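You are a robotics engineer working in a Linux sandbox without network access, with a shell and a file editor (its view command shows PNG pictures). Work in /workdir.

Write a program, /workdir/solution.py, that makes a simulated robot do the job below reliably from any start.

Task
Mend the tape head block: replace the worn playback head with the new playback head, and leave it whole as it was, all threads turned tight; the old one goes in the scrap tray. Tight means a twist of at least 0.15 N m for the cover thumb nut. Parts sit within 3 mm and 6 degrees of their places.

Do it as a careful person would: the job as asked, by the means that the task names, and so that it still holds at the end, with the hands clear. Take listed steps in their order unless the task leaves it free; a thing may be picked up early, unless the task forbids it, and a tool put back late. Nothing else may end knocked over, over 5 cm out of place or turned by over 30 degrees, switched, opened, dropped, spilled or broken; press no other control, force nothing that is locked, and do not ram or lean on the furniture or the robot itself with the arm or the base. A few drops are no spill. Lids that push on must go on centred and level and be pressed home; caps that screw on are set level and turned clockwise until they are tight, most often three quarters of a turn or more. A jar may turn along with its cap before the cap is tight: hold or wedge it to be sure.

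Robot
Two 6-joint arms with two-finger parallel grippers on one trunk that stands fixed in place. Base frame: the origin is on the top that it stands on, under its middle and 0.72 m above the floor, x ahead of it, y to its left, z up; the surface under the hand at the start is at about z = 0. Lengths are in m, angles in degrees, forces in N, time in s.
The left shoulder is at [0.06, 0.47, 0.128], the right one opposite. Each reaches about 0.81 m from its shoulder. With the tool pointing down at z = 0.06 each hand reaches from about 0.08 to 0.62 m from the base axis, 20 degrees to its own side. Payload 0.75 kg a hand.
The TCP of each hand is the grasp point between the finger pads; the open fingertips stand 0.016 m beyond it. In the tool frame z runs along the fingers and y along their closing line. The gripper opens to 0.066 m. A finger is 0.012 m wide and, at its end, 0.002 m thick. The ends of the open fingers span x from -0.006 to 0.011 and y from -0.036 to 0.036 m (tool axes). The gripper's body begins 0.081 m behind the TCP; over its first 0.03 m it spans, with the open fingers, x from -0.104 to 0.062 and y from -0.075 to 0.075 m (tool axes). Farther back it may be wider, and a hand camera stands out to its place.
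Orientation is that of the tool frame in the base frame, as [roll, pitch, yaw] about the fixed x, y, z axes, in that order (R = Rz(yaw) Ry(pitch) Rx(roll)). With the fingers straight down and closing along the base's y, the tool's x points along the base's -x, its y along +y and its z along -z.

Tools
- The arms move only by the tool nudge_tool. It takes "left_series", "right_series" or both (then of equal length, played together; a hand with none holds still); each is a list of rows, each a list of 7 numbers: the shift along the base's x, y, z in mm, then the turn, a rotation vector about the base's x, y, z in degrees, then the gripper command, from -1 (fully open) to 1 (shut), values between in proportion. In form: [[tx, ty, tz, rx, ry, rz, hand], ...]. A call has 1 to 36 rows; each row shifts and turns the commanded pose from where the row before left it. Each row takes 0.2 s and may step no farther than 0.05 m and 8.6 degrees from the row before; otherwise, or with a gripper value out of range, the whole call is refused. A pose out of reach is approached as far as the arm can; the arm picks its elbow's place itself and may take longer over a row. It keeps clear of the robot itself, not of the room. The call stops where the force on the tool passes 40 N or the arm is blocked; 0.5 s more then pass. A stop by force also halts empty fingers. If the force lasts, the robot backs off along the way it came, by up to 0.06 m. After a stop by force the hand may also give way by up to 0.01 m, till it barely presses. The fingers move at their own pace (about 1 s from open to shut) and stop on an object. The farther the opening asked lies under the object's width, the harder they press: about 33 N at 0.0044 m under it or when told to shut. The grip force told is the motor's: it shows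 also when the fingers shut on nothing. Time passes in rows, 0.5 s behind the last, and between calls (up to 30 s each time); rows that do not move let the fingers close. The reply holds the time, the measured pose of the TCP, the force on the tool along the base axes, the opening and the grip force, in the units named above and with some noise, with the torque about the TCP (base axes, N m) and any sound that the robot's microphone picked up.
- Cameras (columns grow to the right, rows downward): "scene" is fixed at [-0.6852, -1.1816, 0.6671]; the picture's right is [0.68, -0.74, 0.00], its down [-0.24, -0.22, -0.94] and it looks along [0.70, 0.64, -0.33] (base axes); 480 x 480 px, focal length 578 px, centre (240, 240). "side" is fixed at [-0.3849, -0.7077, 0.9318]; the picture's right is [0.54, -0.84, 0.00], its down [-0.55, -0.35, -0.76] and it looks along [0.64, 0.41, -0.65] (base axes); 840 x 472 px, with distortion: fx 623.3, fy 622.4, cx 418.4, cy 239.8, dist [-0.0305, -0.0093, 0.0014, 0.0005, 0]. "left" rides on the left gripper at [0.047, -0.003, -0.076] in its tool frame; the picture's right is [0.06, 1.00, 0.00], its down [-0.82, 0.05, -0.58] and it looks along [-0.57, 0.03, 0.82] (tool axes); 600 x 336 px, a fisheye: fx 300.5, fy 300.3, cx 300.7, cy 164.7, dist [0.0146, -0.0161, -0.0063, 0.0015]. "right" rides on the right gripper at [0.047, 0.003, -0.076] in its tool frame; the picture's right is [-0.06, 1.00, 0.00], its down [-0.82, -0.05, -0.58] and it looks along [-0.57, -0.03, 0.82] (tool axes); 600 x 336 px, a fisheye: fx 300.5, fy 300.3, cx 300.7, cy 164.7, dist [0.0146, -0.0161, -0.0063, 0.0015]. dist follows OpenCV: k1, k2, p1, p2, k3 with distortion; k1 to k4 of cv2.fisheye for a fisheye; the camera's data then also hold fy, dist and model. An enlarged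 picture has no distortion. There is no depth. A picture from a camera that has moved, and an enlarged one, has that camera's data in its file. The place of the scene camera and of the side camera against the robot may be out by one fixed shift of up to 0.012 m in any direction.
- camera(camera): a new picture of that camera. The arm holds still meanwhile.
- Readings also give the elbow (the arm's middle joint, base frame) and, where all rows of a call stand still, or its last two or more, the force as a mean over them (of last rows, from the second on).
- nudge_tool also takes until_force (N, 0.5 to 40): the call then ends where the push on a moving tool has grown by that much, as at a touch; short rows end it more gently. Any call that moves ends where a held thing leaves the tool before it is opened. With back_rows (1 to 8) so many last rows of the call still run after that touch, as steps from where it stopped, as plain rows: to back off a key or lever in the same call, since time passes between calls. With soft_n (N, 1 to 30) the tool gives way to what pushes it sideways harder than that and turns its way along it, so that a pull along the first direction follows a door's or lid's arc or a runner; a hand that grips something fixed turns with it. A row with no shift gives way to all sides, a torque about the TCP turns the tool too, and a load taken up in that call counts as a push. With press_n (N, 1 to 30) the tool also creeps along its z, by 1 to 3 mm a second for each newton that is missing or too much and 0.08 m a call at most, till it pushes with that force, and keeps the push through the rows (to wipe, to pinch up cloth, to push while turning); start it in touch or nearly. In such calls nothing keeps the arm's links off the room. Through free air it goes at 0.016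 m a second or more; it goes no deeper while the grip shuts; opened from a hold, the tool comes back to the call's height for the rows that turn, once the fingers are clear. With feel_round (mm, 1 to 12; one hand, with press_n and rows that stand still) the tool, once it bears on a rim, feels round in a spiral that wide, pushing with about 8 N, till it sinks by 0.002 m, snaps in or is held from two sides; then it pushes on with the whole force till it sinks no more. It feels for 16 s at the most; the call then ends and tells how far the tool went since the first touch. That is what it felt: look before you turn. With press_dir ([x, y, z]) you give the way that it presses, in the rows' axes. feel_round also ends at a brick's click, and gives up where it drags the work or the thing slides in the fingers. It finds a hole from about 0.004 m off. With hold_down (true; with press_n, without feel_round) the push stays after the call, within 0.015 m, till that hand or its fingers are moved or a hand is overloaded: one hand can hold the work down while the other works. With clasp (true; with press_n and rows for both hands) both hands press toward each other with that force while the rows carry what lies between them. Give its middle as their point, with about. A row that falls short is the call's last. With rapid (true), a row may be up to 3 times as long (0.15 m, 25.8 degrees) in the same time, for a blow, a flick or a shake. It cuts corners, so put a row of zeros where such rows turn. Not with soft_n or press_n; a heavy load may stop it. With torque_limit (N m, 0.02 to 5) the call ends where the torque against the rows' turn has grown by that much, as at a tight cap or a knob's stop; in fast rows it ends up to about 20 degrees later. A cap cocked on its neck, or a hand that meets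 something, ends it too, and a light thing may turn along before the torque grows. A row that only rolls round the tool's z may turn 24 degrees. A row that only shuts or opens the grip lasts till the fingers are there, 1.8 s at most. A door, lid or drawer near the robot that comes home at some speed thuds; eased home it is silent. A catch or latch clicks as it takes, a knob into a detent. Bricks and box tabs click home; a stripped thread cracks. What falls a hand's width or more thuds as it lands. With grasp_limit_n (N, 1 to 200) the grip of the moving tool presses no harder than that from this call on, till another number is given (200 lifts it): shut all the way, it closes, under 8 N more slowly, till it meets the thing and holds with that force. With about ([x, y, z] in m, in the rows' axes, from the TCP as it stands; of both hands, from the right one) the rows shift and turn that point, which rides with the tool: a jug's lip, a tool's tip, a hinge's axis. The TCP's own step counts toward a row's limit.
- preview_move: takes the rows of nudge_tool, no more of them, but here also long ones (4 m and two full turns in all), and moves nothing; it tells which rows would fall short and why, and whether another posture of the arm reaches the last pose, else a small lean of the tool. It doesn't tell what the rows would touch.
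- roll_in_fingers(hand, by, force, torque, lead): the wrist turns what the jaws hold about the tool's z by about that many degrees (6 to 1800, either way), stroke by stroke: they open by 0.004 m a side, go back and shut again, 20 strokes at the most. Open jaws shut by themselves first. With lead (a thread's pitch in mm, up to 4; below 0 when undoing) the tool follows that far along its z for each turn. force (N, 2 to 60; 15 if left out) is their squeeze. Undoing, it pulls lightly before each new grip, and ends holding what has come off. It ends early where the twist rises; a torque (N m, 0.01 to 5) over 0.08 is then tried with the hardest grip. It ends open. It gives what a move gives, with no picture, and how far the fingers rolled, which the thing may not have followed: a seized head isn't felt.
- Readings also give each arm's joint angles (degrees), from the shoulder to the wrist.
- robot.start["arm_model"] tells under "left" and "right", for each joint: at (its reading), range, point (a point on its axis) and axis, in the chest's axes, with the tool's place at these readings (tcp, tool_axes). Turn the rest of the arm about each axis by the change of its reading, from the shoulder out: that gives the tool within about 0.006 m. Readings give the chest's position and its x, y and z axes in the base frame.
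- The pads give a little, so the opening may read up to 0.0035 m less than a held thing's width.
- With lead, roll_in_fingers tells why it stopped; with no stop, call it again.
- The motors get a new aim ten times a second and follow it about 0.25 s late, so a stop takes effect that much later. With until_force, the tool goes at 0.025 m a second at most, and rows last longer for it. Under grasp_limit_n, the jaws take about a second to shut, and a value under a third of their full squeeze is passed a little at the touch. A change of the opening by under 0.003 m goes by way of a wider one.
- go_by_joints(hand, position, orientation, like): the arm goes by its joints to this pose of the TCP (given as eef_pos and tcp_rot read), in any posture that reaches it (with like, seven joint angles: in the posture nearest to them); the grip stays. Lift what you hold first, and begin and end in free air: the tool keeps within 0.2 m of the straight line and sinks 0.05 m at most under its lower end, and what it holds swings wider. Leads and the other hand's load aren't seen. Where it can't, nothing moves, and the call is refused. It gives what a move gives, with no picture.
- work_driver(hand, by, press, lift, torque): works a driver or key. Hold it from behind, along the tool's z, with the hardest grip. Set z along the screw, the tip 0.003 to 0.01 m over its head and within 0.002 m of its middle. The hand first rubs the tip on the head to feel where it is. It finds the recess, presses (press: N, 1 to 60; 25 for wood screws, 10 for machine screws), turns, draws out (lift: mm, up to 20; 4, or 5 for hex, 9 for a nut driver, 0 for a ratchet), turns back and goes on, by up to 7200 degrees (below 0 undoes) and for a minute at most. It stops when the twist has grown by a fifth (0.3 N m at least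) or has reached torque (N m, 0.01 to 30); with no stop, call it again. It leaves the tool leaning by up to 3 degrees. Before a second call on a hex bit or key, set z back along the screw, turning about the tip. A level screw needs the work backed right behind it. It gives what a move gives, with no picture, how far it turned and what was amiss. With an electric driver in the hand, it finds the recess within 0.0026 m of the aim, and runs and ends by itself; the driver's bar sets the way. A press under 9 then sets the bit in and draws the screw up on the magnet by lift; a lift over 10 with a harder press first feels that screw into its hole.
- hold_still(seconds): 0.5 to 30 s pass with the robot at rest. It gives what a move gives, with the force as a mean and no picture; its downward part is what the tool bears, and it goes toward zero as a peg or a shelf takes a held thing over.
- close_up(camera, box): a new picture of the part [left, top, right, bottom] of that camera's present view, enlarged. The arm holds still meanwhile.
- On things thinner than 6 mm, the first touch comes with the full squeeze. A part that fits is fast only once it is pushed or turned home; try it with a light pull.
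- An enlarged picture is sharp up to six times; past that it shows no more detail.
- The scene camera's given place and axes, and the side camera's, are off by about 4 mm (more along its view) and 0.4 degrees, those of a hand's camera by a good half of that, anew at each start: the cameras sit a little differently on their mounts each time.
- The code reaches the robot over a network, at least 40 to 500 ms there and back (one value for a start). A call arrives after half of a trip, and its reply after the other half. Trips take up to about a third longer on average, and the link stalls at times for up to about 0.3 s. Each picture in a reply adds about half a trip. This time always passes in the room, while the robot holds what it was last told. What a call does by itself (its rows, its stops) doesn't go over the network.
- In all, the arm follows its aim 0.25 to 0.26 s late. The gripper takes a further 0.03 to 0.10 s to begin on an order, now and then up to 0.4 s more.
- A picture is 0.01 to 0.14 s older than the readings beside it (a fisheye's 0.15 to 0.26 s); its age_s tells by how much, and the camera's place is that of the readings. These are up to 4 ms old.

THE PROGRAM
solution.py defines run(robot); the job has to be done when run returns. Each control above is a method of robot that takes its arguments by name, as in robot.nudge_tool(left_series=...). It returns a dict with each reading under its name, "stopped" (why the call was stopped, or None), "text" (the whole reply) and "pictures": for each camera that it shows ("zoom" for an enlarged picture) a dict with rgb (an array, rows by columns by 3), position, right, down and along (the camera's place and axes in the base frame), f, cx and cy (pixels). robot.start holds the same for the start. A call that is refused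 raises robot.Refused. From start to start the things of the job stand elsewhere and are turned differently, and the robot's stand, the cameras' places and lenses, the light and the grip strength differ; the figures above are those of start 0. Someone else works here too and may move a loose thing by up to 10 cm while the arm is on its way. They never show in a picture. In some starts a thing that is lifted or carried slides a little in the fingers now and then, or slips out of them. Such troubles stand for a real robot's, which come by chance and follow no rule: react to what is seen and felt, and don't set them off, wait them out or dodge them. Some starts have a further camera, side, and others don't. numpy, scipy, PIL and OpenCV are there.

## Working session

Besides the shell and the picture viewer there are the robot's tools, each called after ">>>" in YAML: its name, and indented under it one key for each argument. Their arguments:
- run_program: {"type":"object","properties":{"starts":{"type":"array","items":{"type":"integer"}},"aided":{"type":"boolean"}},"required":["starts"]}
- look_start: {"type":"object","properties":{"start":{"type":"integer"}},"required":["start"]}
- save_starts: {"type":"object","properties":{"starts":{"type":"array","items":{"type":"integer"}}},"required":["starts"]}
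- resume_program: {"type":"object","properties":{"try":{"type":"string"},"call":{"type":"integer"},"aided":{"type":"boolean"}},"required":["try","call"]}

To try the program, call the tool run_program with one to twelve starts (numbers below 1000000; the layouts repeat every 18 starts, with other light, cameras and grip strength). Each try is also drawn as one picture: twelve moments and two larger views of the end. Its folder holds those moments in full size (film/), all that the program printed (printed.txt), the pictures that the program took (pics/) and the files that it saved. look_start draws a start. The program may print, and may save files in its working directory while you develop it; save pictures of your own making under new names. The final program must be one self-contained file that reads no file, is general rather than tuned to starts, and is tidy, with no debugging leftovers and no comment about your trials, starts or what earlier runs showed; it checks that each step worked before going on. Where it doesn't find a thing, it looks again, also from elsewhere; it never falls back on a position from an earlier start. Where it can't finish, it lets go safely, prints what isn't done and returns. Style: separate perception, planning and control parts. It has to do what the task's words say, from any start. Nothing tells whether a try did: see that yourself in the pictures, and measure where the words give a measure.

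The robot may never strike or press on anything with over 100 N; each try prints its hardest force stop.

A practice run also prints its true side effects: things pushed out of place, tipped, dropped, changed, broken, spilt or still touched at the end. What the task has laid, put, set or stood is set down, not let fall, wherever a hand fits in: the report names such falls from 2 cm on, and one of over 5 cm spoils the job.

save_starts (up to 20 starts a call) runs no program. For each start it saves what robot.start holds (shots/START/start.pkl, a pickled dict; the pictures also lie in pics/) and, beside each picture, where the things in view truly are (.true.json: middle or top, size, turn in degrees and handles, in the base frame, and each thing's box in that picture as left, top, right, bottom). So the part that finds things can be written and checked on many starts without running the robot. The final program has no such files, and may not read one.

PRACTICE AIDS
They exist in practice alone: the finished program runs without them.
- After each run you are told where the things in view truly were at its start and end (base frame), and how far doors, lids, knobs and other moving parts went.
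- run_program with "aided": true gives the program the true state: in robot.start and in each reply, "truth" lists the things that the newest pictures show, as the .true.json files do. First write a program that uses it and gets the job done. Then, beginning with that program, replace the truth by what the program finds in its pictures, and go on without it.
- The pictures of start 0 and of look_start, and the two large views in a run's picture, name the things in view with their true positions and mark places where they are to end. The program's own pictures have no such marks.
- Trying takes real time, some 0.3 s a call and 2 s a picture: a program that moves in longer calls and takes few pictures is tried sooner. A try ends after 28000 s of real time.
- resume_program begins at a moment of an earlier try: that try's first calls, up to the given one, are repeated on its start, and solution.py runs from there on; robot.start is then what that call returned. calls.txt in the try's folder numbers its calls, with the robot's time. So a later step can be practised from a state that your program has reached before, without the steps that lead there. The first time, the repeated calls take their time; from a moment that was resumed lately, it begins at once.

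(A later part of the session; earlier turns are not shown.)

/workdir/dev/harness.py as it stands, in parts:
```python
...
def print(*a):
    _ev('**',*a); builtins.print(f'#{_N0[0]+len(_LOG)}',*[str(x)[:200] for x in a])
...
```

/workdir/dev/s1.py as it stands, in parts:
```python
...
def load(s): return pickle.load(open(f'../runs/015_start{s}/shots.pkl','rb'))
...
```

```bash
cd /workdir; cat > /tmp/t21.py <<'EOF'
import pickle,sys,numpy as np
L=pickle.load(open(f'/workdir/runs/{sys.argv[1]}/log.pkl','rb'))
for n in range(int(sys.argv[2]),int(sys.argv[3])):
    name,k,r=L[n-1]
    tr=[(t['name'],t.get('middle'),t.get('turn_deg',t.get('turn'))) for t in (r.get('truth') or []) if sys.argv[4] in t['name']]
    side='left' if 'left_series' in k or k.get('camera')=='left' else 'right'
    print(n,name,side,r.get('time'),r.get(side+'_eef_pos'),r.get(side+'_tcp_rot'),r.get(side+'_finger_gap'),tr,r.get('heard',''))
EOF
python3 /tmp/t21.py 043_start306 224 250 worn; cat dev/new/07_world.py; cat dev/new/04_view.py
```

```text
224 close_up right None None None None [('worn playback head', None, None)] 
225 nudge_tool right 556.6 [0.2907, 0.0932, 0.0749] [177.5, 22.8, -102.4] 0.0211 [('worn playback head', None, None)] 
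226 close_up right None None None None [('worn playback head', None, None)] 
227 nudge_tool right 558.7 [0.2928, 0.0923, 0.0458] [177.8, 22.8, -102.3] 0.0211 [('worn playback head', None, None)] 
228 nudge_tool right 560.2 [0.2932, 0.094, 0.0429] [177.9, 23.7, -102.5] 0.0211 [('worn playback head', None, None)] 
229 nudge_tool right 561.8 [0.2931, 0.0953, 0.0404] [177.9, 23.9, -102.3] 0.0211 [('worn playback head', None, None)] 
230 nudge_tool right 563.4 [0.2931, 0.0953, 0.0405] [177.7, 23.9, -102.4] 0.0211 [('worn playback head', None, None)] 
231 nudge_tool right 564.2 [0.2931, 0.0953, 0.0405] [177.7, 23.9, -102.3] 0.0211 [('worn playback head', None, None)] 
232 nudge_tool right 565.1 [0.293, 0.0952, 0.0404] [177.7, 23.9, -102.3] 0.0351 [('worn playback head', None, None)] 
233 nudge_tool right 567.1 [0.2897, 0.0797, 0.0718] [177.6, 23.9, -102.3] 0.0351 [('worn playback head', None, None)] 
234 nudge_tool right 568.7 [0.2875, 0.0693, 0.0731] [177.8, 17.9, -102.7] 0.0656 [('worn playback head', None, None)] 
235 close_up right None None None None [('worn playback head', None, None)] 
236 nudge_tool right 575.9 [0.2467, -0.4515, 0.3323] [178.9, -1.8, 178.5] 0.0656 [('worn playback head', None, None)] 
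237 nudge_tool left 580.8 [0.2819, 0.1162, 0.0835] [-176.5, 8.9, 104.8] 0.0655 [('worn playback head', None, None)] 
238 close_up left None None None None [('worn playback head', None, None)] 
239 nudge_tool left 586.4 [0.3203, 0.0694, 0.0811] [175.9, 7.7, 3.5] 0.0655 [('worn playback head', None, None)] 
240 close_up left None None None None [('worn playback head', None, None)] 
241 nudge_tool left 603.0 [0.3429, 0.1179, 0.1637] [176.4, 8.9, 22.4] 0.0655 [('worn playback head', None, None)] 
242 close_up left None None None None [('worn playback head', None, None)] 
243 nudge_tool left 610.1 [0.3327, 0.0757, 0.0968] [176.7, 9.1, 23.2] 0.0655 [('worn playback head', None, None)] 
244 close_up left None None None None [('worn playback head', None, None)] 
245 nudge_tool left 615.6 [0.3185, 0.101, 0.0941] [-175.1, 22.7, 126.4] 0.0655 [('worn playback head', None, None)] 
246 close_up left None None None None [('worn playback head', None, None)] 
247 nudge_tool left 621.2 [0.2939, 0.0743, 0.0952] [-178.9, -0.1, -136.2] 0.0655 [('worn playback head', None, None)] 
248 close_up left None None None None [('worn playback head', None, None)] 
249 nudge_tool left 642.3 [0.2626, 0.4364, 0.3278] [-175.2, 1.4, -179.4] 0.0655 [('worn playback head', None, None)] 
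class World:
    """A Kalman filter over the errors of the arms and cameras and the poses of the things."""

    def __init__(self):
        self.values, self.slots = {}, {}
        self.covariance = np.zeros((0, 0))

    def __getitem__(self, name):
        return self.values[name]

    def declare(self, name, value, covariance):
        """Takes in a pose or a vector, forgetting what was known of it."""
        if name not in self.slots:
            self.slots[name] = slice(len(self.covariance), len(self.covariance) + len(covariance))
            self.covariance = np.pad(self.covariance, (0, len(covariance)))
        slot = self.slots[name]
        self.values[name] = value
        self.covariance[slot, :] = self.covariance[:, slot] = 0
        self.covariance[slot, slot] = covariance

    def loosen(self, name, covariance):
        self.covariance[self.slots[name], self.slots[name]] += covariance

    def _matrix(self, slopes):
        matrix = np.zeros((6, len(self.covariance)))
        for name, slope in slopes.items():
            matrix[:, self.slots[name]] += slope
        return matrix

    def expect(self, model):
        """The pose that the model of a measurement predicts, and its covariance."""
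        pose, slopes = model(self.values)
        matrix = self._matrix(slopes)
        return pose, matrix @ self.covariance @ matrix.T

    def learn(self, model, fit):
        """Takes in a measured pose."""
        values, change = self.values, np.zeros(len(self.covariance))
        noise = fit.covariance + spread(0.1, 0.03)
        for _ in range(3):
            pose, slopes = model(values)
            matrix = self._matrix(slopes)
            gain = np.linalg.solve(matrix @ self.covariance @ matrix.T + noise, matrix @ self.covariance).T
            change = gain @ (untwist(inv(pose) @ fit.pose) + matrix @ change)
            values = {name: value @ twist(change[self.slots[name]]) if value.ndim == 2
                      else value + change[self.slots[name]] for name, value in self.values.items()}
        rest = np.eye(len(change)) - gain @ matrix
        self.values, self.covariance = values, rest @ self.covariance @ rest.T + gain @ noise @ gain.T


class Limb:
    """Where an arm and its camera truly are, given what the motors read."""

    def __init__(self, side, start, world):
        self.side, self.world = side, world
        self.chain = Chain(start['arm_model'][side], np.array(start['chest position']))
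        self.joints, self.mount = side + ' joints', side + ' mount'
        self.table_colour, self.learnt_at = None, None
        mount = inv(tool_reading(start, side)) @ View(start['pictures'][side]).pose_as_read
        world.declare(self.mount, mount, spread(2.2, 0.25))
        world.declare(self.joints, np.zeros(8), np.diag(np.radians([2, 2, 2, 2, 2, 2, 4, 4]) ** 2))

    def levers(self, angles):
        """The lever of the hand's weight about each joint."""
        tool, points, axes = self.chain.joints(angles)
        return np.sum(np.cross(tool[:3, 3] - 0.09 * tool[:3, 2] - points, -UP) * axes, 1)

    def error_slopes(self, angles):
        """How each joint's error grows with its offset and with the give of shoulder and elbow under weight."""
        return np.hstack([np.eye(6), np.diag(self.levers(angles))[:, 1:3]])

    def true_angles(self, angles, values=None):
        return angles + np.degrees(self.error_slopes(angles) @ (values or self.world.values)[self.joints])

    def readings_for(self, true):
        """What the motors read when the joints truly stand at these angles."""
        angles = true
        for _ in range(3):
            angles = angles + true - self.true_angles(angles)
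        return angles

    def tool(self, angles):
        return self.chain.forward(self.true_angles(angles))

    def moved_to(self, angles):
        """Trusts the joints' errors less, the farther the joints have gone since these were last measured."""
        if self.learnt_at is not None:
            travel = np.append(np.abs(angles - self.learnt_at), [0, 0])
            self.world.loosen(self.joints, np.diag(np.radians(0.008) ** 2 * travel))
        self.learnt_at = angles

    def sight_of(self, name, angles):
        """The model of a thing's pose in the camera's frame."""
        def model(values):
            true = self.true_angles(angles, values)
            in_tool = inv(self.chain.forward(true)) @ values[name]
            in_camera = inv(values[self.mount]) @ in_tool
            joints = -adjoint(inv(in_tool)) @ self.chain.jacobian(true) @ self.error_slopes(angles)
            return in_camera, {name: np.eye(6), self.mount: -adjoint(inv(in_camera)), self.joints: joints}
        return model

    def sight_of_held(self, name):
        """The same for a thing whose pose is kept in the tool's frame."""
        def model(values):
            in_camera = inv(values[self.mount]) @ values[name]
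            return in_camera, {name: np.eye(6), self.mount: -adjoint(inv(in_camera))}
        return model

    def sight_of_fingers(self, values):
        return inv(values[self.mount]), {self.mount: -adjoint(values[self.mount])}


class Look(View):
    """A picture from a hand's camera, with the readings of its arm."""

    def __init__(self, picture, limb, angles, gap):
        super().__init__(picture)
        self.limb, self.angles, self.gap = limb, angles, gap
        self.block_fingers(inv(limb.world[limb.mount]), gap)

    @property
    def camera(self):
        return self.limb.tool(self.angles) @ self.limb.world[self.limb.mount]

    def colour(self, name):
        return self.likeness(name, self.limb.table_colour)

    def at(self, image, points):
        """The image's values at a grid of points in the room, and which of these points the picture shows."""
        pixels = self.project(apply(inv(self.camera), points))
        return sample(image, pixels), self.shows(pixels)

    def colour_share(self, thing, pose):
        """How much of a thing's coloured faces has its colour here, with the thing at a pose in the camera's frame."""
        points, areas = thing.shape.paint_seen_from(inv(pose)[:3, 3])
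        pixels = self.project(apply(pose, points))[None]
        areas = areas * self.shows(pixels)[0]
        return sample(self.colour(thing.colour), pixels)[0] @ areas / areas.sum() if areas.any() else 0.0

    def openness(self, shape, pose):
        """What speaks for a shape's openings being on these sides: a closed side mirrors the table, and looks even."""
        evidence = 0.0
        for points, normal in shape.openings:
            pixels = self.project(apply(pose, points))[None]
            facing, upward = normal @ unit(inv(pose)[:3, 3] - points.mean(0)), (self.camera @ pose)[2, :3] @ normal
            if facing > 0.1 and upward < 0.5 and self.shows(pixels).all():
                shades, ramps = np.log(sample(self.light, pixels)[0]), points - points.mean(0)
                roughness = np.std(shades - ramps @ np.linalg.lstsq(ramps, shades, rcond=1e-6)[0])
                evidence += 25 * np.log(np.clip(roughness / 0.21, 0.5, 2))
        return evidence


def crossing(looks, points):
    """The place nearest to the rays through a point in each camera's frame."""
    rays = [unit(look.camera[:3, :3] @ point) for look, point in zip(looks, points)]
    across = [np.eye(3) - np.outer(ray, ray) for ray in rays]
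    return np.linalg.solve(sum(across), sum(matrix @ look.camera[:3, 3] for matrix, look in zip(across, looks)))


def commonest_colour(looks):
    """The chroma and brightness that fill most of the working area in these pictures: those of the table."""
    area = plane_grid(np.arange(0.1, 0.4, 0.01), np.arange(-0.35, 0.35, 0.01), 0.0)
    samples = [look.at(np.dstack([look.chroma, look.light]), area) for look in looks]
    colours = np.vstack([values[shown] for values, shown in samples])
    near = np.linalg.norm((colours - np.median(colours, 0))[:, :2], axis=1) < 0.08
    return np.median(colours[near] if near.any() else colours, 0)
# ======================================================================================================================
# Perception: pictures
# ======================================================================================================================

# Hue, its leeway and the least saturation of each colour, all taken against the colour of the table.
COLOURS = {'teal': (163, 22, 0.22), 'red': (-4, 14, 0.6), 'blue': (120, 22, 0.28), 'brass': (-70, 20, 0.35),
           'brown': (-20, 22, 0.18), 'wood': (-45, 20, 0.22)}


def ramp(value, low, high):
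    return np.clip((value - low) / (high - low), 0, 1)


class View:
    """A picture with its camera."""

    def __init__(self, picture):
        rgb = picture['rgb'][:, :, :3].astype(np.float32)
        self.size = np.array(rgb.shape[1::-1])
        axes = np.column_stack([picture['right'], picture['down'], picture['along']])
        self.pose_as_read = frame(picture['position'], Rotation.from_matrix(axes).as_matrix())
        self.focal = np.array([picture['f'], picture.get('fy', picture['f'])])
        self.centre = np.array([picture['cx'], picture['cy']]) - 0.5
        self.fisheye = np.asarray(picture['dist'], float) if picture.get('model') == 'fisheye' else None
        self.tone = cv2.GaussianBlur(np.sqrt(rgb + 8), (0, 0), 0.7)
        soft = cv2.GaussianBlur(rgb, (0, 0), 1.0) + 6
        self.chroma, self.light = np.log(soft[..., ::2] / soft[..., 1:2]), soft.mean(2)
        self.blocked = np.zeros(rgb.shape[:2], bool)

    def project(self, points):
        """The pixels of points given in the camera's frame."""
        if self.fisheye is None:
            plane = np.clip(points[..., :2] / np.maximum(points[..., 2:], 1e-4), -50, 50)
        else:
            radius = np.maximum(np.hypot(points[..., 0], points[..., 1]), 1e-9)
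            angle = np.minimum(np.arctan2(radius, points[..., 2]), 1.45)
            plane = points[..., :2] * (angle * np.polyval([*self.fisheye[::-1], 1], angle ** 2) / radius)[..., None]
        return plane * self.focal + self.centre

    def block_fingers(self, tool_in_camera, gap):
        """Rules out the pixels that the fingers cover, and the dark corners of the lens."""
        mask = np.zeros(self.blocked.shape, np.uint8)
        for points in finger_points(gap):
            points = apply(tool_in_camera, points)
            pixels = np.rint(np.clip(self.project(points[points[:, 2] > 0.004]), -4000, 4000)).astype(np.int32)
            cv2.fillConvexPoly(mask, cv2.convexHull(pixels), 1)
        self.blocked = ndimage.binary_dilation(mask, iterations=int(3 + self.focal[0] / 200))
        if self.fisheye is not None:
            rows, columns = np.indices(mask.shape)
            self.blocked |= np.hypot(columns - self.centre[0], rows - self.centre[1]) > self.focal[0]

    def shows(self, pixels, border=3):
        """Which pixels lie in the picture and clear of the fingers."""
        inside = np.all((pixels >= border) & (pixels <= self.size - 1 - border), -1)
        index = np.clip(np.rint(pixels), 0, self.size - 1).astype(int)
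        return inside & ~self.blocked[index[..., 1], index[..., 0]]

    def outlines(self):
        """Where the picture has sharp edges away from the fingers; those of shadows are softer."""
        detail = cv2.GaussianBlur(self.tone, (0, 0), 1.0) - cv2.GaussianBlur(self.tone, (0, 0), 3.5)
        return np.float32((np.abs(detail).max(2) > 0.5) & ~ndimage.binary_dilation(self.blocked, iterations=6))

    def likeness(self, colour, table):
        """How well each pixel matches a colour, from 0 to 1, given the chroma and brightness of the table."""
        chroma = self.chroma - table[:2].astype(np.float32)
        saturation, light = np.linalg.norm(chroma, axis=2), self.light / np.float32(table[2])
        if colour == 'table':
            return ramp(saturation, 0.1, 0.05) * ramp(light, 0.25, 0.35)
        if colour is None:
            contrast = np.abs(np.log(light / cv2.GaussianBlur(light, (0, 0), 12)))
            return np.maximum(ramp(saturation, 0.06, 0.12), ramp(contrast, 0.2, 0.4))
        hue, leeway, least = COLOURS[colour]
        miss = np.abs(wrap(np.degrees(np.arctan2(chroma[..., 1], chroma[..., 0])) - hue))
        return ramp(miss, 1.5 * leeway, leeway) * ramp(saturation, 0.7 * least, 1.2 * least)


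def sample(image, pixels):
    pixels = pixels.astype(np.float32)
    return cv2.remap(image, pixels[..., 0], pixels[..., 1], cv2.INTER_LINEAR, borderMode=cv2.BORDER_REPLICATE)
```

View /workdir/runs/043_start306/film.png

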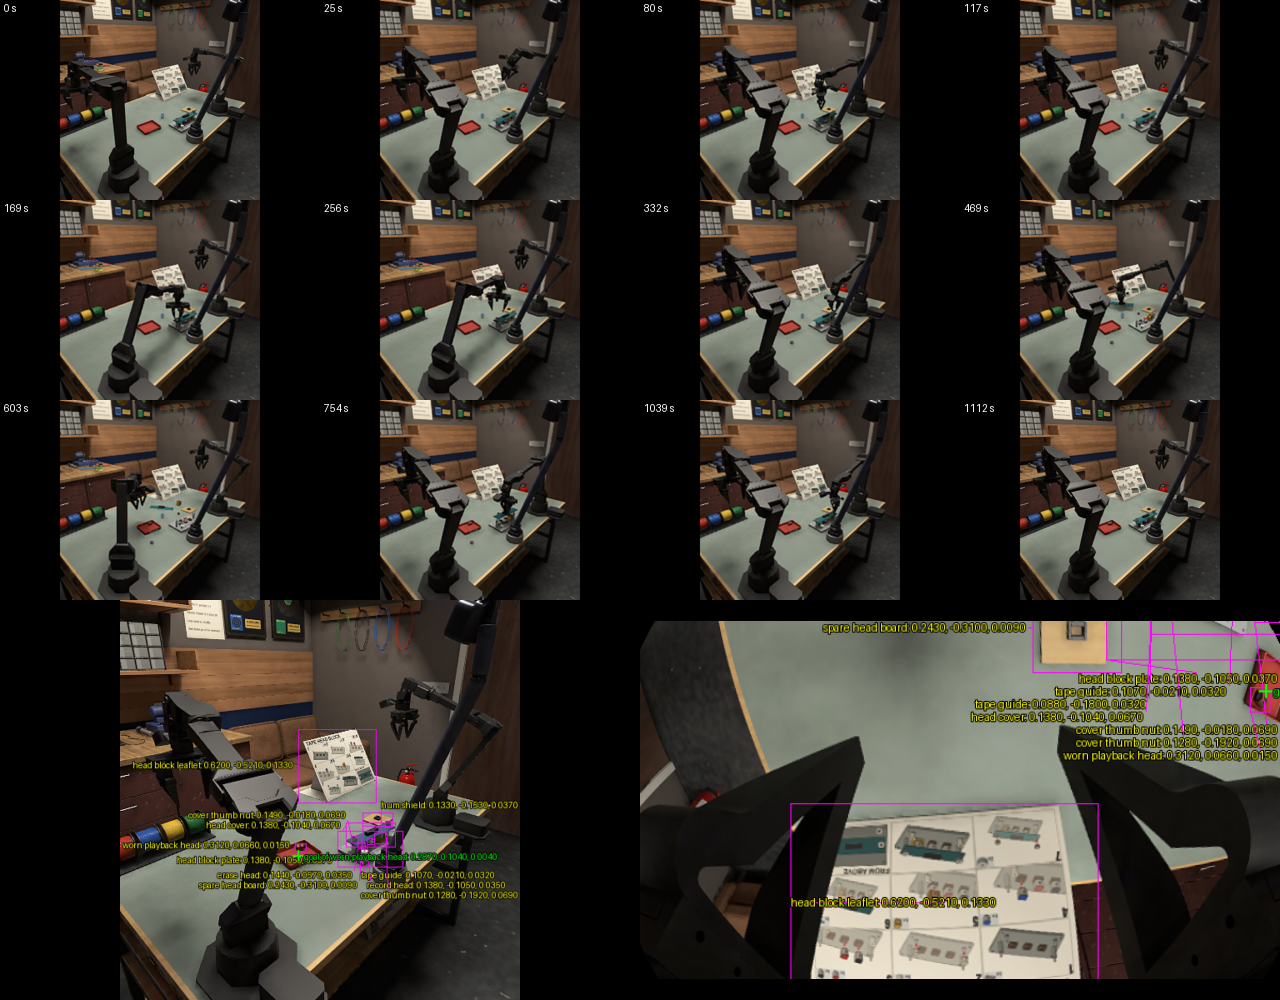

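```bash
cd /workdir; python3 - <<'EOF'
import pickle
L=pickle.load(open('/workdir/runs/043_start306/log.pkl','rb'))
for n in (224,226,235,238,240,242,244,248):
    print(n,L[n-1][0],[{k:v for k,v in t.items() if k not in ('name','box')} for t in L[n-1][2]['truth'] if 'worn' in t['name']])
for n in (232,233,234,236,237,239):
    print(n,L[n-1][2]['text'][:900].replace('\n',' | '))
import numpy as np
np.set_printoptions(precision=1,suppress=True,linewidth=200)
for n in (236,237,239):
    k=L[n-1][1]; s='left' if 'left_series' in k else 'right'
    rows=np.array(k[s+'_series']); end=np.array(L[n-1][2][s+'_eef_pos'])*1000
    P=np.cumsum(rows[:,:3],0); print(n,s,(P-P[-1]+end).round().tolist())
EOF
```

```text
224 close_up [{'centre': [0.259, -0.119, 0.037], 'size': [0.022, 0.022, 0.032], 'yaw': -31.0, 'tilt': 0, 'foot_top_z': [0.021, 0.053]}]
226 close_up [{'centre': [0.286, 0.103, 0.054], 'size': [0.022, 0.022, 0.032], 'yaw': -11.0, 'tilt': 0, 'foot_top_z': [0.038, 0.07]}]
235 close_up [{'centre': [0.288, 0.105, 0.02], 'size': [0.022, 0.022, 0.032], 'yaw': -11.0, 'tilt': 0, 'foot_top_z': [0.004, 0.036]}]
238 close_up [{'centre': [0.312, 0.066, 0.015], 'size': [0.022, 0.022, 0.032], 'yaw': -29.0, 'tilt': 90, 'foot_top_z': [0.004, 0.026]}]
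240 close_up [{'centre': [0.312, 0.066, 0.015], 'size': [0.022, 0.022, 0.032], 'yaw': -29.0, 'tilt': 90, 'foot_top_z': [0.004, 0.026]}]
242 close_up [{'centre': [0.312, 0.066, 0.015], 'size': [0.022, 0.022, 0.032], 'yaw': -29.0, 'tilt': 90, 'foot_top_z': [0.004, 0.026]}]
244 close_up [{'centre': [0.312, 0.066, 0.015], 'size': [0.022, 0.022, 0.032], 'yaw': -29.0, 'tilt': 90, 'foot_top_z': [0.004, 0.026]}]
248 close_up [{'centre': [0.312, 0.066, 0.015], 'size': [0.022, 0.022, 0.032], 'yaw': -29.0, 'tilt': 90, 'foot_top_z': [0.004, 0.026]}]
232 time: 565.1 | left_eef_pos: [0.2577, 0.4381, 0.3344] | left_tcp_rot: [-174.9, 2.7, -179.5] | left_contact_force: [0.2, 0.8, 0.7] | left_mean force: [0.15, 0.06, -0.12] | left_wrist_torque: [0.01, 0.0, -0.05] | left_finger_gap: 0.0345 | left_grasp_force: 0.0 | left_joint angles: [4.3, -28.2, 0.0, 96.2, 5.1, 108.9, 6.5] | left_elbow: [-0.0301, 0.4763, 0.4234] | right_eef_pos: [0.293, 0.0952, 0.0404] | right_tcp_rot: [177.7, 23.9, -102.3] | right_contact_force: [0.3, -0.7, -0.1] | right_mean force: [-0.38, -1.51, 0.24] | right_wrist_torque: [0.14, -0.06, 0.0] | right_finger_gap: 0.0351 | right_grasp_force: 0.1 | right_joint angles: [65.2, 42.4, 0.0, 64.2, 9.4, 50.8, -17.5] | right_elbow: [0.1658, -0.2456, 0.3095] | right joints allow a turn about the tool's z of: [190.0, -150.0] | chest position: [-0.0002, 0.0002, 0.128] | chest axes: [[1.0, 0.0, 0.0], [0.0, 1.0, 0.0], [0.0, 0.0, 1.0]]
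233 time: 567.1 | left_eef_pos: [0.2577, 0.4381, 0.3344] | left_tcp_rot: [-174.9, 2.7, -179.5] | left_contact_force: [-0.2, -0.2, -0.5] | left_wrist_torque: [0.01, 0.0, 0.02] | left_finger_gap: 0.0345 | left_grasp_force: 0.0 | left_joint angles: [4.3, -28.2, 0.0, 96.2, 5.1, 108.9, 6.5] | left_elbow: [-0.0301, 0.4763, 0.4234] | right_eef_pos: [0.2897, 0.0797, 0.0718] | right_tcp_rot: [177.6, 23.9, -102.3] | right_contact_force: [0.6, 4.0, -0.4] | right_wrist_torque: [-0.19, 0.04, 0.02] | right_finger_gap: 0.0351 | right_grasp_force: 0.1 | right_joint angles: [64.8, 37.1, 0.0, 67.8, 9.5, 52.7, -17.8] | right_elbow: [0.1565, -0.264, 0.332] | right joints allow a turn about the tool's z of: [190.0, -150.0] | chest position: [-0.0002, 0.0002, 0.128] | chest axes: [[1.0, 0.0, 0.0], [0.0, 1.0, 0.0], [0.0, 0.0, 1.0]]
234 time: 568.7 | left_eef_pos: [0.2577, 0.4381, 0.3344] | left_tcp_rot: [-174.9, 2.7, -179.5] | left_contact_force: [0.3, 0.3, 0.2] | left_wrist_torque: [0.03, -0.03, 0.0] | left_finger_gap: 0.0345 | left_grasp_force: 0.1 | left_joint angles: [4.3, -28.2, 0.0, 96.2, 5.1, 108.9, 6.5] | left_elbow: [-0.0301, 0.4763, 0.4234] | right_eef_pos: [0.2875, 0.0693, 0.0731] | right_tcp_rot: [177.8, 17.9, -102.7] | right_contact_force: [-3.7, -8.8, -2.6] | right_wrist_torque: [0.16, -0.04, -0.04] | right_finger_gap: 0.0656 | right_grasp_force: 0.3 | right_joint angles: [65.2, 38.5, 0.0, 63.5, 6.6, 61.1, -14.9] | right_elbow: [0.1573, -0.2584, 0.3268] | right joints allow a turn about the tool's z of: [190.0, -160.0] | chest position: [-0.0002, 0.0002, 0.128] | chest axes: [[1.0, 0.0, 0.0], [0.0, 1.0, 0.0], [0.0, 0.0, 1.0]]
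236 time: 575.9 | left_eef_pos: [0.2577, 0.4381, 0.3344] | left_tcp_rot: [-174.9, 2.7, -179.5] | left_contact_force: [0.6, 0.1, 0.7] | left_wrist_torque: [0.01, 0.02, 0.02] | left_finger_gap: 0.0345 | left_grasp_force: 0.1 | left_joint angles: [4.3, -28.2, 0.0, 96.2, 5.1, 108.9, 6.5] | left_elbow: [-0.0301, 0.4763, 0.4234] | right_eef_pos: [0.2467, -0.4515, 0.3323] | right_tcp_rot: [178.9, -1.8, 178.5] | right_contact_force: [1.5, 0.9, 0.8] | right_wrist_torque: [-0.03, -0.12, -0.05] | right_finger_gap: 0.0656 | right_grasp_force: 0.1 | right_joint angles: [4.4, -27.5, 0.0, 95.9, 1.4, 113.2, 6.4] | right_elbow: [-0.0245, -0.4796, 0.4227] | right joints allow a turn about the tool's z of: [160.0, -180.0] | chest position: [-0.0002, 0.0002, 0.128] | chest axes: [[1.0, 0.0, 0.0], [0.0, 1.0, 0.0], [0.0, 0.0, 1.0]]
237 time: 580.8 | left_eef_pos: [0.2819, 0.1162, 0.0835] | left_tcp_rot: [-176.5, 8.9, 104.8] | left_contact_force: [1.4, -0.8, 0.7] | left_wrist_torque: [0.13, 0.09, 0.0] | left_finger_gap: 0.0655 | left_grasp_force: 0.1 | left_joint angles: [54.9, 12.1, 0.0, 103.2, 7.5, 57.8, -24.3] | left_elbow: [0.1309, 0.3686, 0.4079] | right_eef_pos: [0.2464, -0.4516, 0.332] | right_tcp_rot: [178.9, -1.9, 178.5] | right_contact_force: [1.4, 1.4, 1.1] | right_wrist_torque: [-0.07, -0.08, -0.06] | right_finger_gap: 0.0656 | right_grasp_force: 0.0 | right_joint angles: [4.3, -27.5, 0.0, 96.0, 1.4, 113.3, 6.4] | right_elbow: [-0.0245, -0.4788, 0.4218] | left joints allow a turn about the tool's z of: [150.0, -200.0] | chest position: [-0.0002, 0.0002, 0.128] | chest axes: [[1.0, 0.0, 0.0], [0.0, 1.0, 0.0], [0.0, 0.0, 1.0]]
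239 time: 586.4 | left_eef_pos: [0.3203, 0.0694, 0.0811] | left_tcp_rot: [175.9, 7.7, 3.5] | left_contact_force: [2.2, -3.2, 0.7] | left_wrist_torque: [0.1, 0.11, 0.03] | left_finger_gap: 0.0655 | left_grasp_force: 0.1 | left_joint angles: [53.4, 27.7, 0.0, 79.2, 9.0, 73.9, -125.4] | left_elbow: [0.1751, 0.3158, 0.3664] | right_eef_pos: [0.2462, -0.4517, 0.3319] | right_tcp_rot: [178.9, -1.9, 178.5] | right_contact_force: [0.2, 0.7, 0.8] | right_wrist_torque: [-0.02, -0.05, -0.07] | right_finger_gap: 0.0656 | right_grasp_force: 0.0 | right_joint angles: [4.3, -27.5, 0.0, 96.0, 1.4, 113.3, 6.3] | right_elbow: [-0.0271, -0.4748, 0.4188] | left joints allow a turn about the tool's z of: [50.0, -300.0] | chest position: [-0.0002, 0.0002, 0.128] | chest axes: [[1.0, 0.0, 0.0], [0.0, 1.0, 0.0], [0.0, 0.0, 1.0]]
236 right [[275.0, 44.0, 99.0], [260.0, 11.0, 95.0], [248.0, -15.0, 105.0], [253.0, -37.0, 117.0], [272.0, -51.0, 137.0], [287.0, -70.0, 151.0], [301.0, -90.0, 165.0], [314.0, -112.0, 178.0], [324.0, -135.0, 192.0], [333.0, -158.0, 205.0], [340.0, -183.0, 219.0], [345.0, -208.0, 232.0], [347.0, -234.0, 244.0], [347.0, -260.0, 257.0], [345.0, -286.0, 269.0], [340.0, -313.0, 282.0], [332.0, -338.0, 293.0], [321.0, -364.0, 305.0], [307.0, -388.0, 316.0], [291.0, -411.0, 327.0], [271.0, -431.0, 337.0], [243.0, -453.0, 332.0], [243.0, -453.0, 332.0], [247.0, -452.0, 332.0]]
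237 left [[282.0, 419.0, 331.0], [296.0, 400.0, 313.0], [310.0, 380.0, 301.0], [320.0, 359.0, 287.0], [328.0, 338.0, 274.0], [334.0, 316.0, 260.0], [337.0, 295.0, 245.0], [339.0, 274.0, 231.0], [338.0, 253.0, 216.0], [335.0, 232.0, 201.0], [331.0, 213.0, 186.0], [325.0, 194.0, 171.0], [317.0, 175.0, 156.0], [308.0, 158.0, 140.0], [298.0, 142.0, 125.0], [286.0, 126.0, 109.0], [279.0, 117.0, 92.0], [279.0, 118.0, 73.0], [279.0, 118.0, 73.0], [282.0, 116.0, 84.0]]
239 left [[287.0, 111.0, 76.0], [290.0, 108.0, 76.0], [292.0, 104.0, 76.0], [295.0, 100.0, 76.0], [298.0, 97.0, 76.0], [301.0, 93.0, 76.0], [304.0, 90.0, 76.0], [306.0, 87.0, 76.0], [309.0, 84.0, 76.0], [312.0, 81.0, 76.0], [314.0, 78.0, 76.0], [317.0, 75.0, 76.0], [319.0, 72.0, 75.0], [322.0, 69.0, 74.0], [322.0, 69.0, 74.0], [320.0, 69.0, 81.0]]
```

```bash
cd /workdir; cat > dev/moves.py <<'EOF'
import pickle,sys,glob,numpy as np
for run in sorted(sum([glob.glob(f'/workdir/runs/{p}*') for p in sys.argv[1:]],[])):
    try: L=pickle.load(open(run+'/log.pkl','rb'))
    except Exception: continue
    last={}; grip=0
    for n,(name,k,r) in enumerate(L,1):
        if any(r.get(s+'_grasp_force',0)>5 and r.get(s+'_finger_gap',0)>0.002 for s in('left','right')): grip=n
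        if name not in('close_up','camera'): continue
        for t in r.get('truth') or []:
            if 'centre' not in t or t['name'] in('tape guide','cover thumb nut','erase head','record head'): continue
            o=last.get(t['name'])
            if o and np.linalg.norm(np.subtract(t['centre'],o[1]['centre']))>0.008 and o[1]['foot_top_z'][0]<0.02 and o[1]['foot_top_z'][0]<0.006 and t['foot_top_z'][0]<0.006:
                print(run[-12:],t['name'],o[0],n,'gripped' if grip>o[0] else '',o[1]['centre'],(np.subtract(t['centre'],o[1]['centre'])*1000).round(),'yaw',o[1].get('yaw'),t.get('yaw'),'tilt',o[1].get('tilt'),t.get('tilt'))
            last[t['name']]=(n,t)
EOF
python3 dev/moves.py 028 029 031 042 043
```

```text
s/028_start6 hum shield 246 248  [0.157, -0.293, 0.02] [-37. -46.   0.] yaw 121.0 120.0 tilt 0 0
029_start116 playback head 159 165  [0.277, -0.108, 0.016] [47.  7. -5.] yaw -128.0 -87.0 tilt 0 90
031_start209 hum shield 329 331  [0.196, -0.37, 0.02] [ 50. -67.   0.] yaw 120.0 132.0 tilt 0 0
042_start291 head cover 339 341  [0.312, -0.511, 0.009] [36. 70.  0.] yaw -150.0 -151.0 tilt 0 0
042_start294 playback head 156 162  [0.306, -0.018, 0.016] [  6. -25.  -5.] yaw -18.0 -51.0 tilt 0 90
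042_start294 head cover 257 264  [0.251, -0.04, 0.012] [-31. -59.   0.] yaw -123.0 -118.0 tilt 139 139
042_start294 head cover 316 328  [0.216, -0.096, 0.012] [34. 40.  0.] yaw -120.0 -130.0 tilt 139 139
042_start294 head cover 338 352  [0.25, -0.056, 0.012] [-5.  7. -2.] yaw -130.0 -128.0 tilt 139 172
042_start294 head cover 382 389  [0.247, -0.05, 0.012] [-34. -57.  -2.] yaw -124.0 -123.0 tilt 139 173
042_start294 head cover 442 452  [0.209, -0.101, 0.01] [-32. -53.   0.] yaw -123.0 -118.0 tilt 170 172
042_start294 head cover 586 597  [0.431, 0.046, 0.012] [ 8. -3. -3.] yaw -102.0 -102.0 tilt 139 180
042_start299 playback head 42 45  [0.09, -0.249, 0.011] [-70.  28.   0.] yaw -4.0 44.0 tilt 90 90
043_start302 short diffuser block 155 155  [0.29, -0.786, -0.148] [-76.   0.   0.] yaw -94.0 -85.0 tilt 0 0
043_start302 short diffuser block 155 407 gripped [0.214, -0.786, -0.148] [76.  0.  0.] yaw -85.0 -94.0 tilt 0 0
043_start302 short diffuser block 407 407  [0.29, -0.786, -0.148] [-76.   0.   0.] yaw -94.0 -85.0 tilt 0 0
043_start302 short diffuser block 407 410  [0.214, -0.786, -0.148] [76.  0.  0.] yaw -85.0 -94.0 tilt 0 0
043_start302 short diffuser block 410 410  [0.29, -0.786, -0.148] [-76.   0.   0.] yaw -94.0 -85.0 tilt 0 0
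043_start302 short diffuser block 410 420 gripped [0.214, -0.786, -0.148] [76.  0.  0.] yaw -85.0 -94.0 tilt 0 0
043_start302 short diffuser block 420 420  [0.29, -0.786, -0.148] [-76.   0.   0.] yaw -94.0 -85.0 tilt 0 0
043_start306 worn playback head 235 238  [0.288, 0.105, 0.02] [ 24. -39.  -5.] yaw -11.0 -29.0 tilt 0 90
```

```bash
cd /workdir; cat dev/new/05_fit.py; for r in runs/04[23]_*; do echo $r $(grep -m1 "  fits" $r/events.txt | cut -d' ' -f5-); done
```

```text
# ======================================================================================================================
# Perception: fitting models to pictures
# ======================================================================================================================

def clarity(strength):
    """How sure an edge of this strength is, from 0 to 1."""
    return strength ** 2 / (strength ** 2 + 0.25 ** 2)


class Trace:
    """The edges of a shape as a view would show them, with the shape at a pose in the camera's frame."""

    def __init__(self, view, shape, pose, screens=()):
        edges = shape.edges_seen_from(inv(pose)[:3, 3])
        points = apply(pose, edges[:, :3])
        keep = (points[:, 2] > 0.01) & view.shows(view.project(points))
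        for screen, screen_pose in screens:
            back = inv(screen_pose)
            keep[keep] = ~screen.hides(back[:3, 3], apply(back, points[keep]), margin=0.0)
        edges, points = edges[keep], points[keep]
        self.view, self.pixels = view, view.project(points)
        along = view.project(points + 1e-4 * edges[:, 3:6] @ pose[:3, :3].T) - self.pixels
        self.along = unit(along)
        self.across = self.along[:, ::-1] * [1, -1]
        self.weights = edges[:, 13] * np.minimum(np.linalg.norm(along, axis=1) * shape.spacing / 1e-4 / 5.0, 1.0)
        slope = np.stack([np.sum((view.project(points + 1e-5 * axis) - self.pixels) * self.across, 1) / 1e-5
                          for axis in pose[:3, :3].T], 1)
        self.slopes = np.hstack([slope, np.cross(edges[:, :3], slope)])

    def contrast(self, reach):
        """The strength of edges at whole pixels across each edge point, from -reach to reach."""
        lines = self.pixels[:, None] + np.arange(-reach - 1, reach + 2)[:, None] * self.across[:, None]
        taps = [sample(self.view.tone, lines + k * self.along[:, None]) for k in (-2, 0, 2)]
        profile = sum(taps) / 3
        across = np.linalg.norm(profile[:, 2:] - profile[:, :-2], axis=2) / 2
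        along = np.linalg.norm(taps[2] - taps[0], axis=2)[:, 1:-1] / 4
        return np.maximum(across - along, 0) * self.view.shows(lines[:, 1:-1], 1)

    def match(self, tolerance):
        """For each edge point the offset to the likeliest edge in the picture, and the trust in it."""
        reach = int(np.ceil(2.5 * tolerance)) + 2
        strength = self.contrast(reach)
        left, middle, right = strength[:, :-2], strength[:, 1:-1], strength[:, 2:]
        peak = (middle > left) & (middle >= right)
        offsets = np.arange(1 - reach, reach) + peak * (left - right) / np.minimum(left + right - 2 * middle, -1e-6) / 2
        odds = peak * clarity(middle) * np.exp(-0.5 * (offsets / tolerance) ** 2)
        best = (np.arange(len(odds)), odds.argmax(1))
        return offsets[best], odds[best] ** 2 / (odds.sum(1) + 1e-6)


@dataclass
class Fit:
    """A pose, its covariance in its own frame, and the share of the shape's edges that the picture bears out."""
    pose: np.ndarray
    covariance: np.ndarray
    support: float = 0.0
    length: float = 0.0
    openness: float = 0.0

    @property
    def evidence(self):
        return (self.support - 0.45) * self.length + self.openness


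def refine(view, shape, guess, prior, screens, start, tolerances=(5, 3.5, 2.5, 1.8, 1.2, 1.0, 1.0)):
    """Draws the shape's edges onto those in the picture, held to a guess by a prior covariance."""
    pose, stiffness = start, np.linalg.inv(prior)
    for tolerance in tolerances:
        trace = Trace(view, shape, pose, screens)
        if trace.weights.sum() < 6:
            return Fit(guess, prior)
        offsets, trust = trace.match(tolerance)
        pull, step = untwist(inv(pose) @ guess), np.zeros(6)
        for _ in range(3):
            misfit = (offsets - trace.slopes @ step) / tolerance
            weights = trust * trace.weights / (1 + misfit ** 2) / (4 * tolerance ** 2)
            information = trace.slopes.T @ (trace.slopes * weights[:, None]) + stiffness
            step = np.linalg.solve(information, trace.slopes.T @ (weights * offsets) + stiffness @ pull)
        pose = pose @ twist(step)
    return Fit(pose, np.linalg.inv(information), np.average(trust, weights=trace.weights), trace.weights.sum())


def search(view, shape, guess, prior, screens=()):
    """Fits a shape near a guess. Blur changes a thing's apparent size, so the distance that this gives is doubted."""
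    eye = inv(guess)[:3, 3]
    along_sight = np.append(eye, [0, 0, 0]) * 1.5 * np.linalg.norm(eye) / view.focal[0] / np.ptp(shape.edges[:, :2])
    doubt = np.outer(along_sight, along_sight)
    fit = comb(view, shape, guess, prior + doubt, screens)
    return Fit(fit.pose, fit.covariance + 2 * doubt, fit.support, fit.length, view.openness(shape, fit.pose))


def comb(view, shape, guess, prior, screens):
    """Looks through the spread of the prior, from coarse to fine, and refines the best poses found there."""
    trace = Trace(view, shape, guess, screens)
    if trace.weights.sum() < 6:
        return Fit(guess, prior)
    root = np.linalg.cholesky(prior)
    slopes = trace.slopes @ root
    wander = np.sqrt(np.average(np.sum(slopes ** 2, 1), weights=trace.weights))
    if wander < 2.0:
        return refine(view, shape, guess, prior, screens, guess, (3, 2, 1.4, 1.0, 1.0))
    reach = int(min(3.5 * wander, 120)) + 4
    chosen = np.arange(0, len(slopes), max(1, len(slopes) // 350))
    clear = clarity(trace.contrast(reach)[chosen])
    clear = np.maximum(clear - cv2.blur(clear, (21, 1)), 0).astype(np.float32)
    slopes, weights = slopes[chosen], trace.weights[chosen] / trace.weights[chosen].sum()
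    gram = slopes.T @ (slopes * weights[:, None])
    random = np.random.default_rng(0)
    pool, blur = random.normal(size=(4000, 6)) * 1.2, max(wander / 4, 1.5)
    while True:
        field = cv2.GaussianBlur(clear, (0, 0), sigmaX=blur, sigmaY=1e-3) * blur
        index = np.clip(np.rint(pool @ slopes.T).astype(int) + reach, 0, 2 * reach)
        scores = field[np.arange(len(field)), index] @ weights - 0.002 * np.sum(pool ** 2, 1)
        rest, best = pool[np.argsort(-scores)[:600]], []
        while len(rest) and len(best) < 12:
            best.append(rest[0])
            rest = rest[np.sum((rest - rest[0]) @ gram * (rest - rest[0]), 1) > max(blur, 2.5) ** 2]
        if blur <= 1.5:
            break
        jitter = np.linalg.cholesky(np.linalg.inv(gram * 3 / blur ** 2 + np.eye(6)))
        pool = np.vstack([best] + [centre + random.normal(size=(200, 6)) @ jitter.T for centre in best])
        blur = max(blur / 1.6, 1.5)
    fits = [refine(view, shape, guess, prior, screens, guess @ twist(root @ draw)) for draw in best[:3]]
    return max(fits, key=lambda fit: fit.support)


class Sweep:
    """Slides a thing, lying in various ways, over a level square and scores its edges and colour at every place."""
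    DIRECTIONS = 12

    def __init__(self, look, thing, centre, radius, allowed):
        """The last argument tells for points on the square whether the thing could lie there."""
        self.view, self.camera, self.shape, self.centre = look, look.camera, thing.shape, centre
        extent = np.linalg.norm(self.shape.corners, axis=1).max()
        pixel = np.linalg.norm(self.camera[:3, 3] - centre) / look.focal[0]
        self.cell = max(min(extent / 30, 3 * MM), 2 * pixel)
        self.reach, self.border = int(radius / self.cell), int(extent / self.cell) + 2
        self.tone = cv2.GaussianBlur(look.tone, (0, 0), 0.35 * self.cell / pixel)
        self.colour = look.colour(thing.colour)
        self.allowed = allowed(self.grid(self.reach, 0))
        self.layers = {}

    def grid(self, reach, level):
        steps = np.arange(-reach, reach + 1) * self.cell
        return self.centre + plane_grid(steps, steps, level * self.cell)

    def layer(self, level):
        """What speaks for an edge in each direction, and last for the colour, in a plane above the square."""
        if level not in self.layers:
            pixels = self.view.project(apply(inv(self.camera), self.grid(self.reach + self.border, level)))
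            down, right = np.gradient(sample(self.tone, pixels), axis=(0, 1))
            maps = []
            for angle in np.arange(self.DIRECTIONS) * np.pi / self.DIRECTIONS:
                across, along = (np.linalg.norm(down * np.float32(a) + right * np.float32(b), axis=2)
                                 for a, b in ((-np.sin(angle), np.cos(angle)), (np.cos(angle), np.sin(angle))))
                clear = clarity(np.maximum(across - 1.5 * along, 0) / 2)
                maps.append(clear - 0.6 * cv2.blur(clear, (9, 9)) - 0.15)
            maps.append(sample(self.colour, pixels) - 0.35)
            self.layers[level] = np.array(maps) * self.view.shows(pixels)
        return self.layers[level]

    def best_place(self, lie):
        """The highest score of the thing lying as in a pose about the origin, and its pose where it has that score."""
        eye = self.camera[:3, 3] - self.centre
        edges = self.shape.edges_seen_from(apply(inv(lie), eye))
        paint, areas = self.shape.paint_seen_from(apply(inv(lie), eye))
        stride = 1 + len(edges) // 140
        points, tangents = apply(lie, edges[::stride, :3]), edges[::stride, 3:6] @ lie[:3, :3].T
        tangents -= (points - eye) * tangents[:, 2:] / (points - eye)[:, 2:]
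        kinds = np.rint(np.arctan2(tangents[:, 1], tangents[:, 0]) / np.pi * self.DIRECTIONS) % self.DIRECTIONS
        weights = edges[::stride, 13] * stride * np.minimum(np.linalg.norm(tangents, axis=1), 1) * self.shape.spacing
        cells = np.rint(np.vstack([points, apply(lie, paint)]) / self.cell).astype(int) + [self.border, self.border, 0]
        kinds = np.concatenate([kinds, np.full(len(paint), -1)]).astype(int)
        weights = np.concatenate([weights, areas / (8 * self.cell)]).astype(np.float32)
        scores, size = np.where(self.allowed, 0, -1).astype(np.float32), len(self.allowed)
        for (x, y, level), kind, weight in zip(cells.tolist(), kinds, weights):
            scores += weight * self.layer(level)[kind, x:x + size, y:y + size]
        best = np.array(np.unravel_index(scores.argmax(), scores.shape))
        return scores.max(), frame(self.centre) @ flat(*(best - self.reach) * self.cell) @ lie

    def places(self, lies):
        scores, poses = zip(*map(self.best_place, lies))
        return np.array(scores), poses


def fit_colour(looks, colour, blob, centre):
    """The pose near a centre, however tilted, in which a blob best agrees with its colour in all the looks.

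    Gives the agreement, up to 1, and the pose.
    """
    masks = [cv2.GaussianBlur(look.colour(colour), (0, 0), 2.5) - 0.5 for look in looks]
    random = np.random.default_rng(0)
    pool = np.append(centre, [0, 0, 0]) + random.normal(size=(12000, 6)) * [0.035, 0.035, 0.025, 30, 16, 180]
    for share in 0.75 ** np.arange(12):
        pool[:, 2] = np.abs(pool[:, 2])
        axes = Rotation.from_euler('xyz', pool[:, 3:], degrees=True).as_matrix()
        points = blob.points @ axes.transpose(0, 2, 1) + pool[:, None, :3]
        scores = np.mean([np.prod(look.at(mask, points), 0) @ blob.weights for look, mask in zip(looks, masks)], 0)
        best, pose = pool[np.argsort(-scores)[:60]], frame(pool[scores.argmax(), :3], axes[scores.argmax()])
        jitter = share * random.normal(size=(50, 60, 6)) * [0.012, 0.012, 0.012, 15, 6, 8]
        pool = np.vstack([best, *(best + jitter)])
    return scores.max(), pose
runs/042_start288 fits 0.70/452 0.70/452 0.43/448 0.40/353 0.62/420 0.37/507 0.37/352
runs/042_start289 fits 0.72/322 0.72/322 0.71/415 0.64/441 0.64/337 0.67/395 0.53/483
runs/042_start290 fits 0.35/595 0.72/552 0.75/320 0.74/366 0.37/532 0.67/321 0.66/386
runs/042_start291 fits 0.71/490 0.71/490 0.81/335 0.70/409 0.62/456 0.72/335 0.60/407
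runs/042_start292 fits 0.72/375 0.72/375 0.63/403 0.73/556 0.62/393 0.57/378 0.58/624
runs/042_start293 fits 0.80/495 0.81/494 0.80/335 0.69/485 0.45/436 0.44/325 0.63/520
runs/042_start294 fits 0.75/320 0.75/320 0.65/489 0.72/395 0.68/320 0.44/514 0.67/378
runs/042_start295 fits 0.69/443 0.69/443 0.41/497 0.71/420 0.61/413 0.41/433 0.57/465
runs/042_start296 fits 0.64/401 0.64/401 0.75/382 0.72/520 0.57/375 0.66/396 0.56/600
runs/042_start297 fits 0.79/399 0.79/399 0.79/522 0.74/439 0.69/401 0.42/473 0.60/504
runs/042_start298 fits 0.73/541 0.73/541 0.63/550 0.65/529 0.83/534 0.66/478 0.73/526
runs/042_start299 fits 0.41/380 0.41/380 0.77/429 0.78/373 0.43/355 0.70/415 0.70/385
runs/043_start300 fits 0.71/429 0.71/429 0.46/406 0.75/524 0.59/476 0.69/489 0.69/489
runs/043_start301 fits 0.55/328 0.71/354 0.42/465 0.40/407 0.58/338 0.42/452 0.60/421
runs/043_start302 fits 0.74/494 0.42/472 0.74/490 0.82/382 0.44/426 0.59/548 0.73/392
runs/043_start303 fits 0.71/405 0.71/405 0.74/382 0.81/349 0.65/382 0.67/396 0.73/355
runs/043_start304 fits 0.58/449 0.65/493 0.74/352 0.68/435 0.58/449 0.67/354 0.63/412
runs/043_start305 fits 0.72/530 0.72/530 0.68/498 0.68/342 0.61/468 0.60/448 0.56/377
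runs/043_start306 fits 0.76/446 0.68/412 0.41/537 0.37/369 0.76/446 0.77/495 0.80/391
runs/043_start307 fits 0.74/306 0.74/306 0.73/421 0.65/454 0.64/321 0.67/401 0.33/466
runs/043_start308 fits 0.38/543 0.74/545 0.77/317 0.75/364 0.40/516 0.69/318 0.67/384
runs/043_start309 fits 0.46/533 0.76/552 0.79/389 0.78/345 0.69/509 0.71/394 0.72/336
runs/043_start310 fits 0.69/306 0.73/322 0.67/431 0.79/346 0.69/306 0.60/455 0.71/345
runs/043_start311 fits 0.69/401 0.51/364 0.30/388 0.60/528 0.69/401 0.47/354 0.66/491
```

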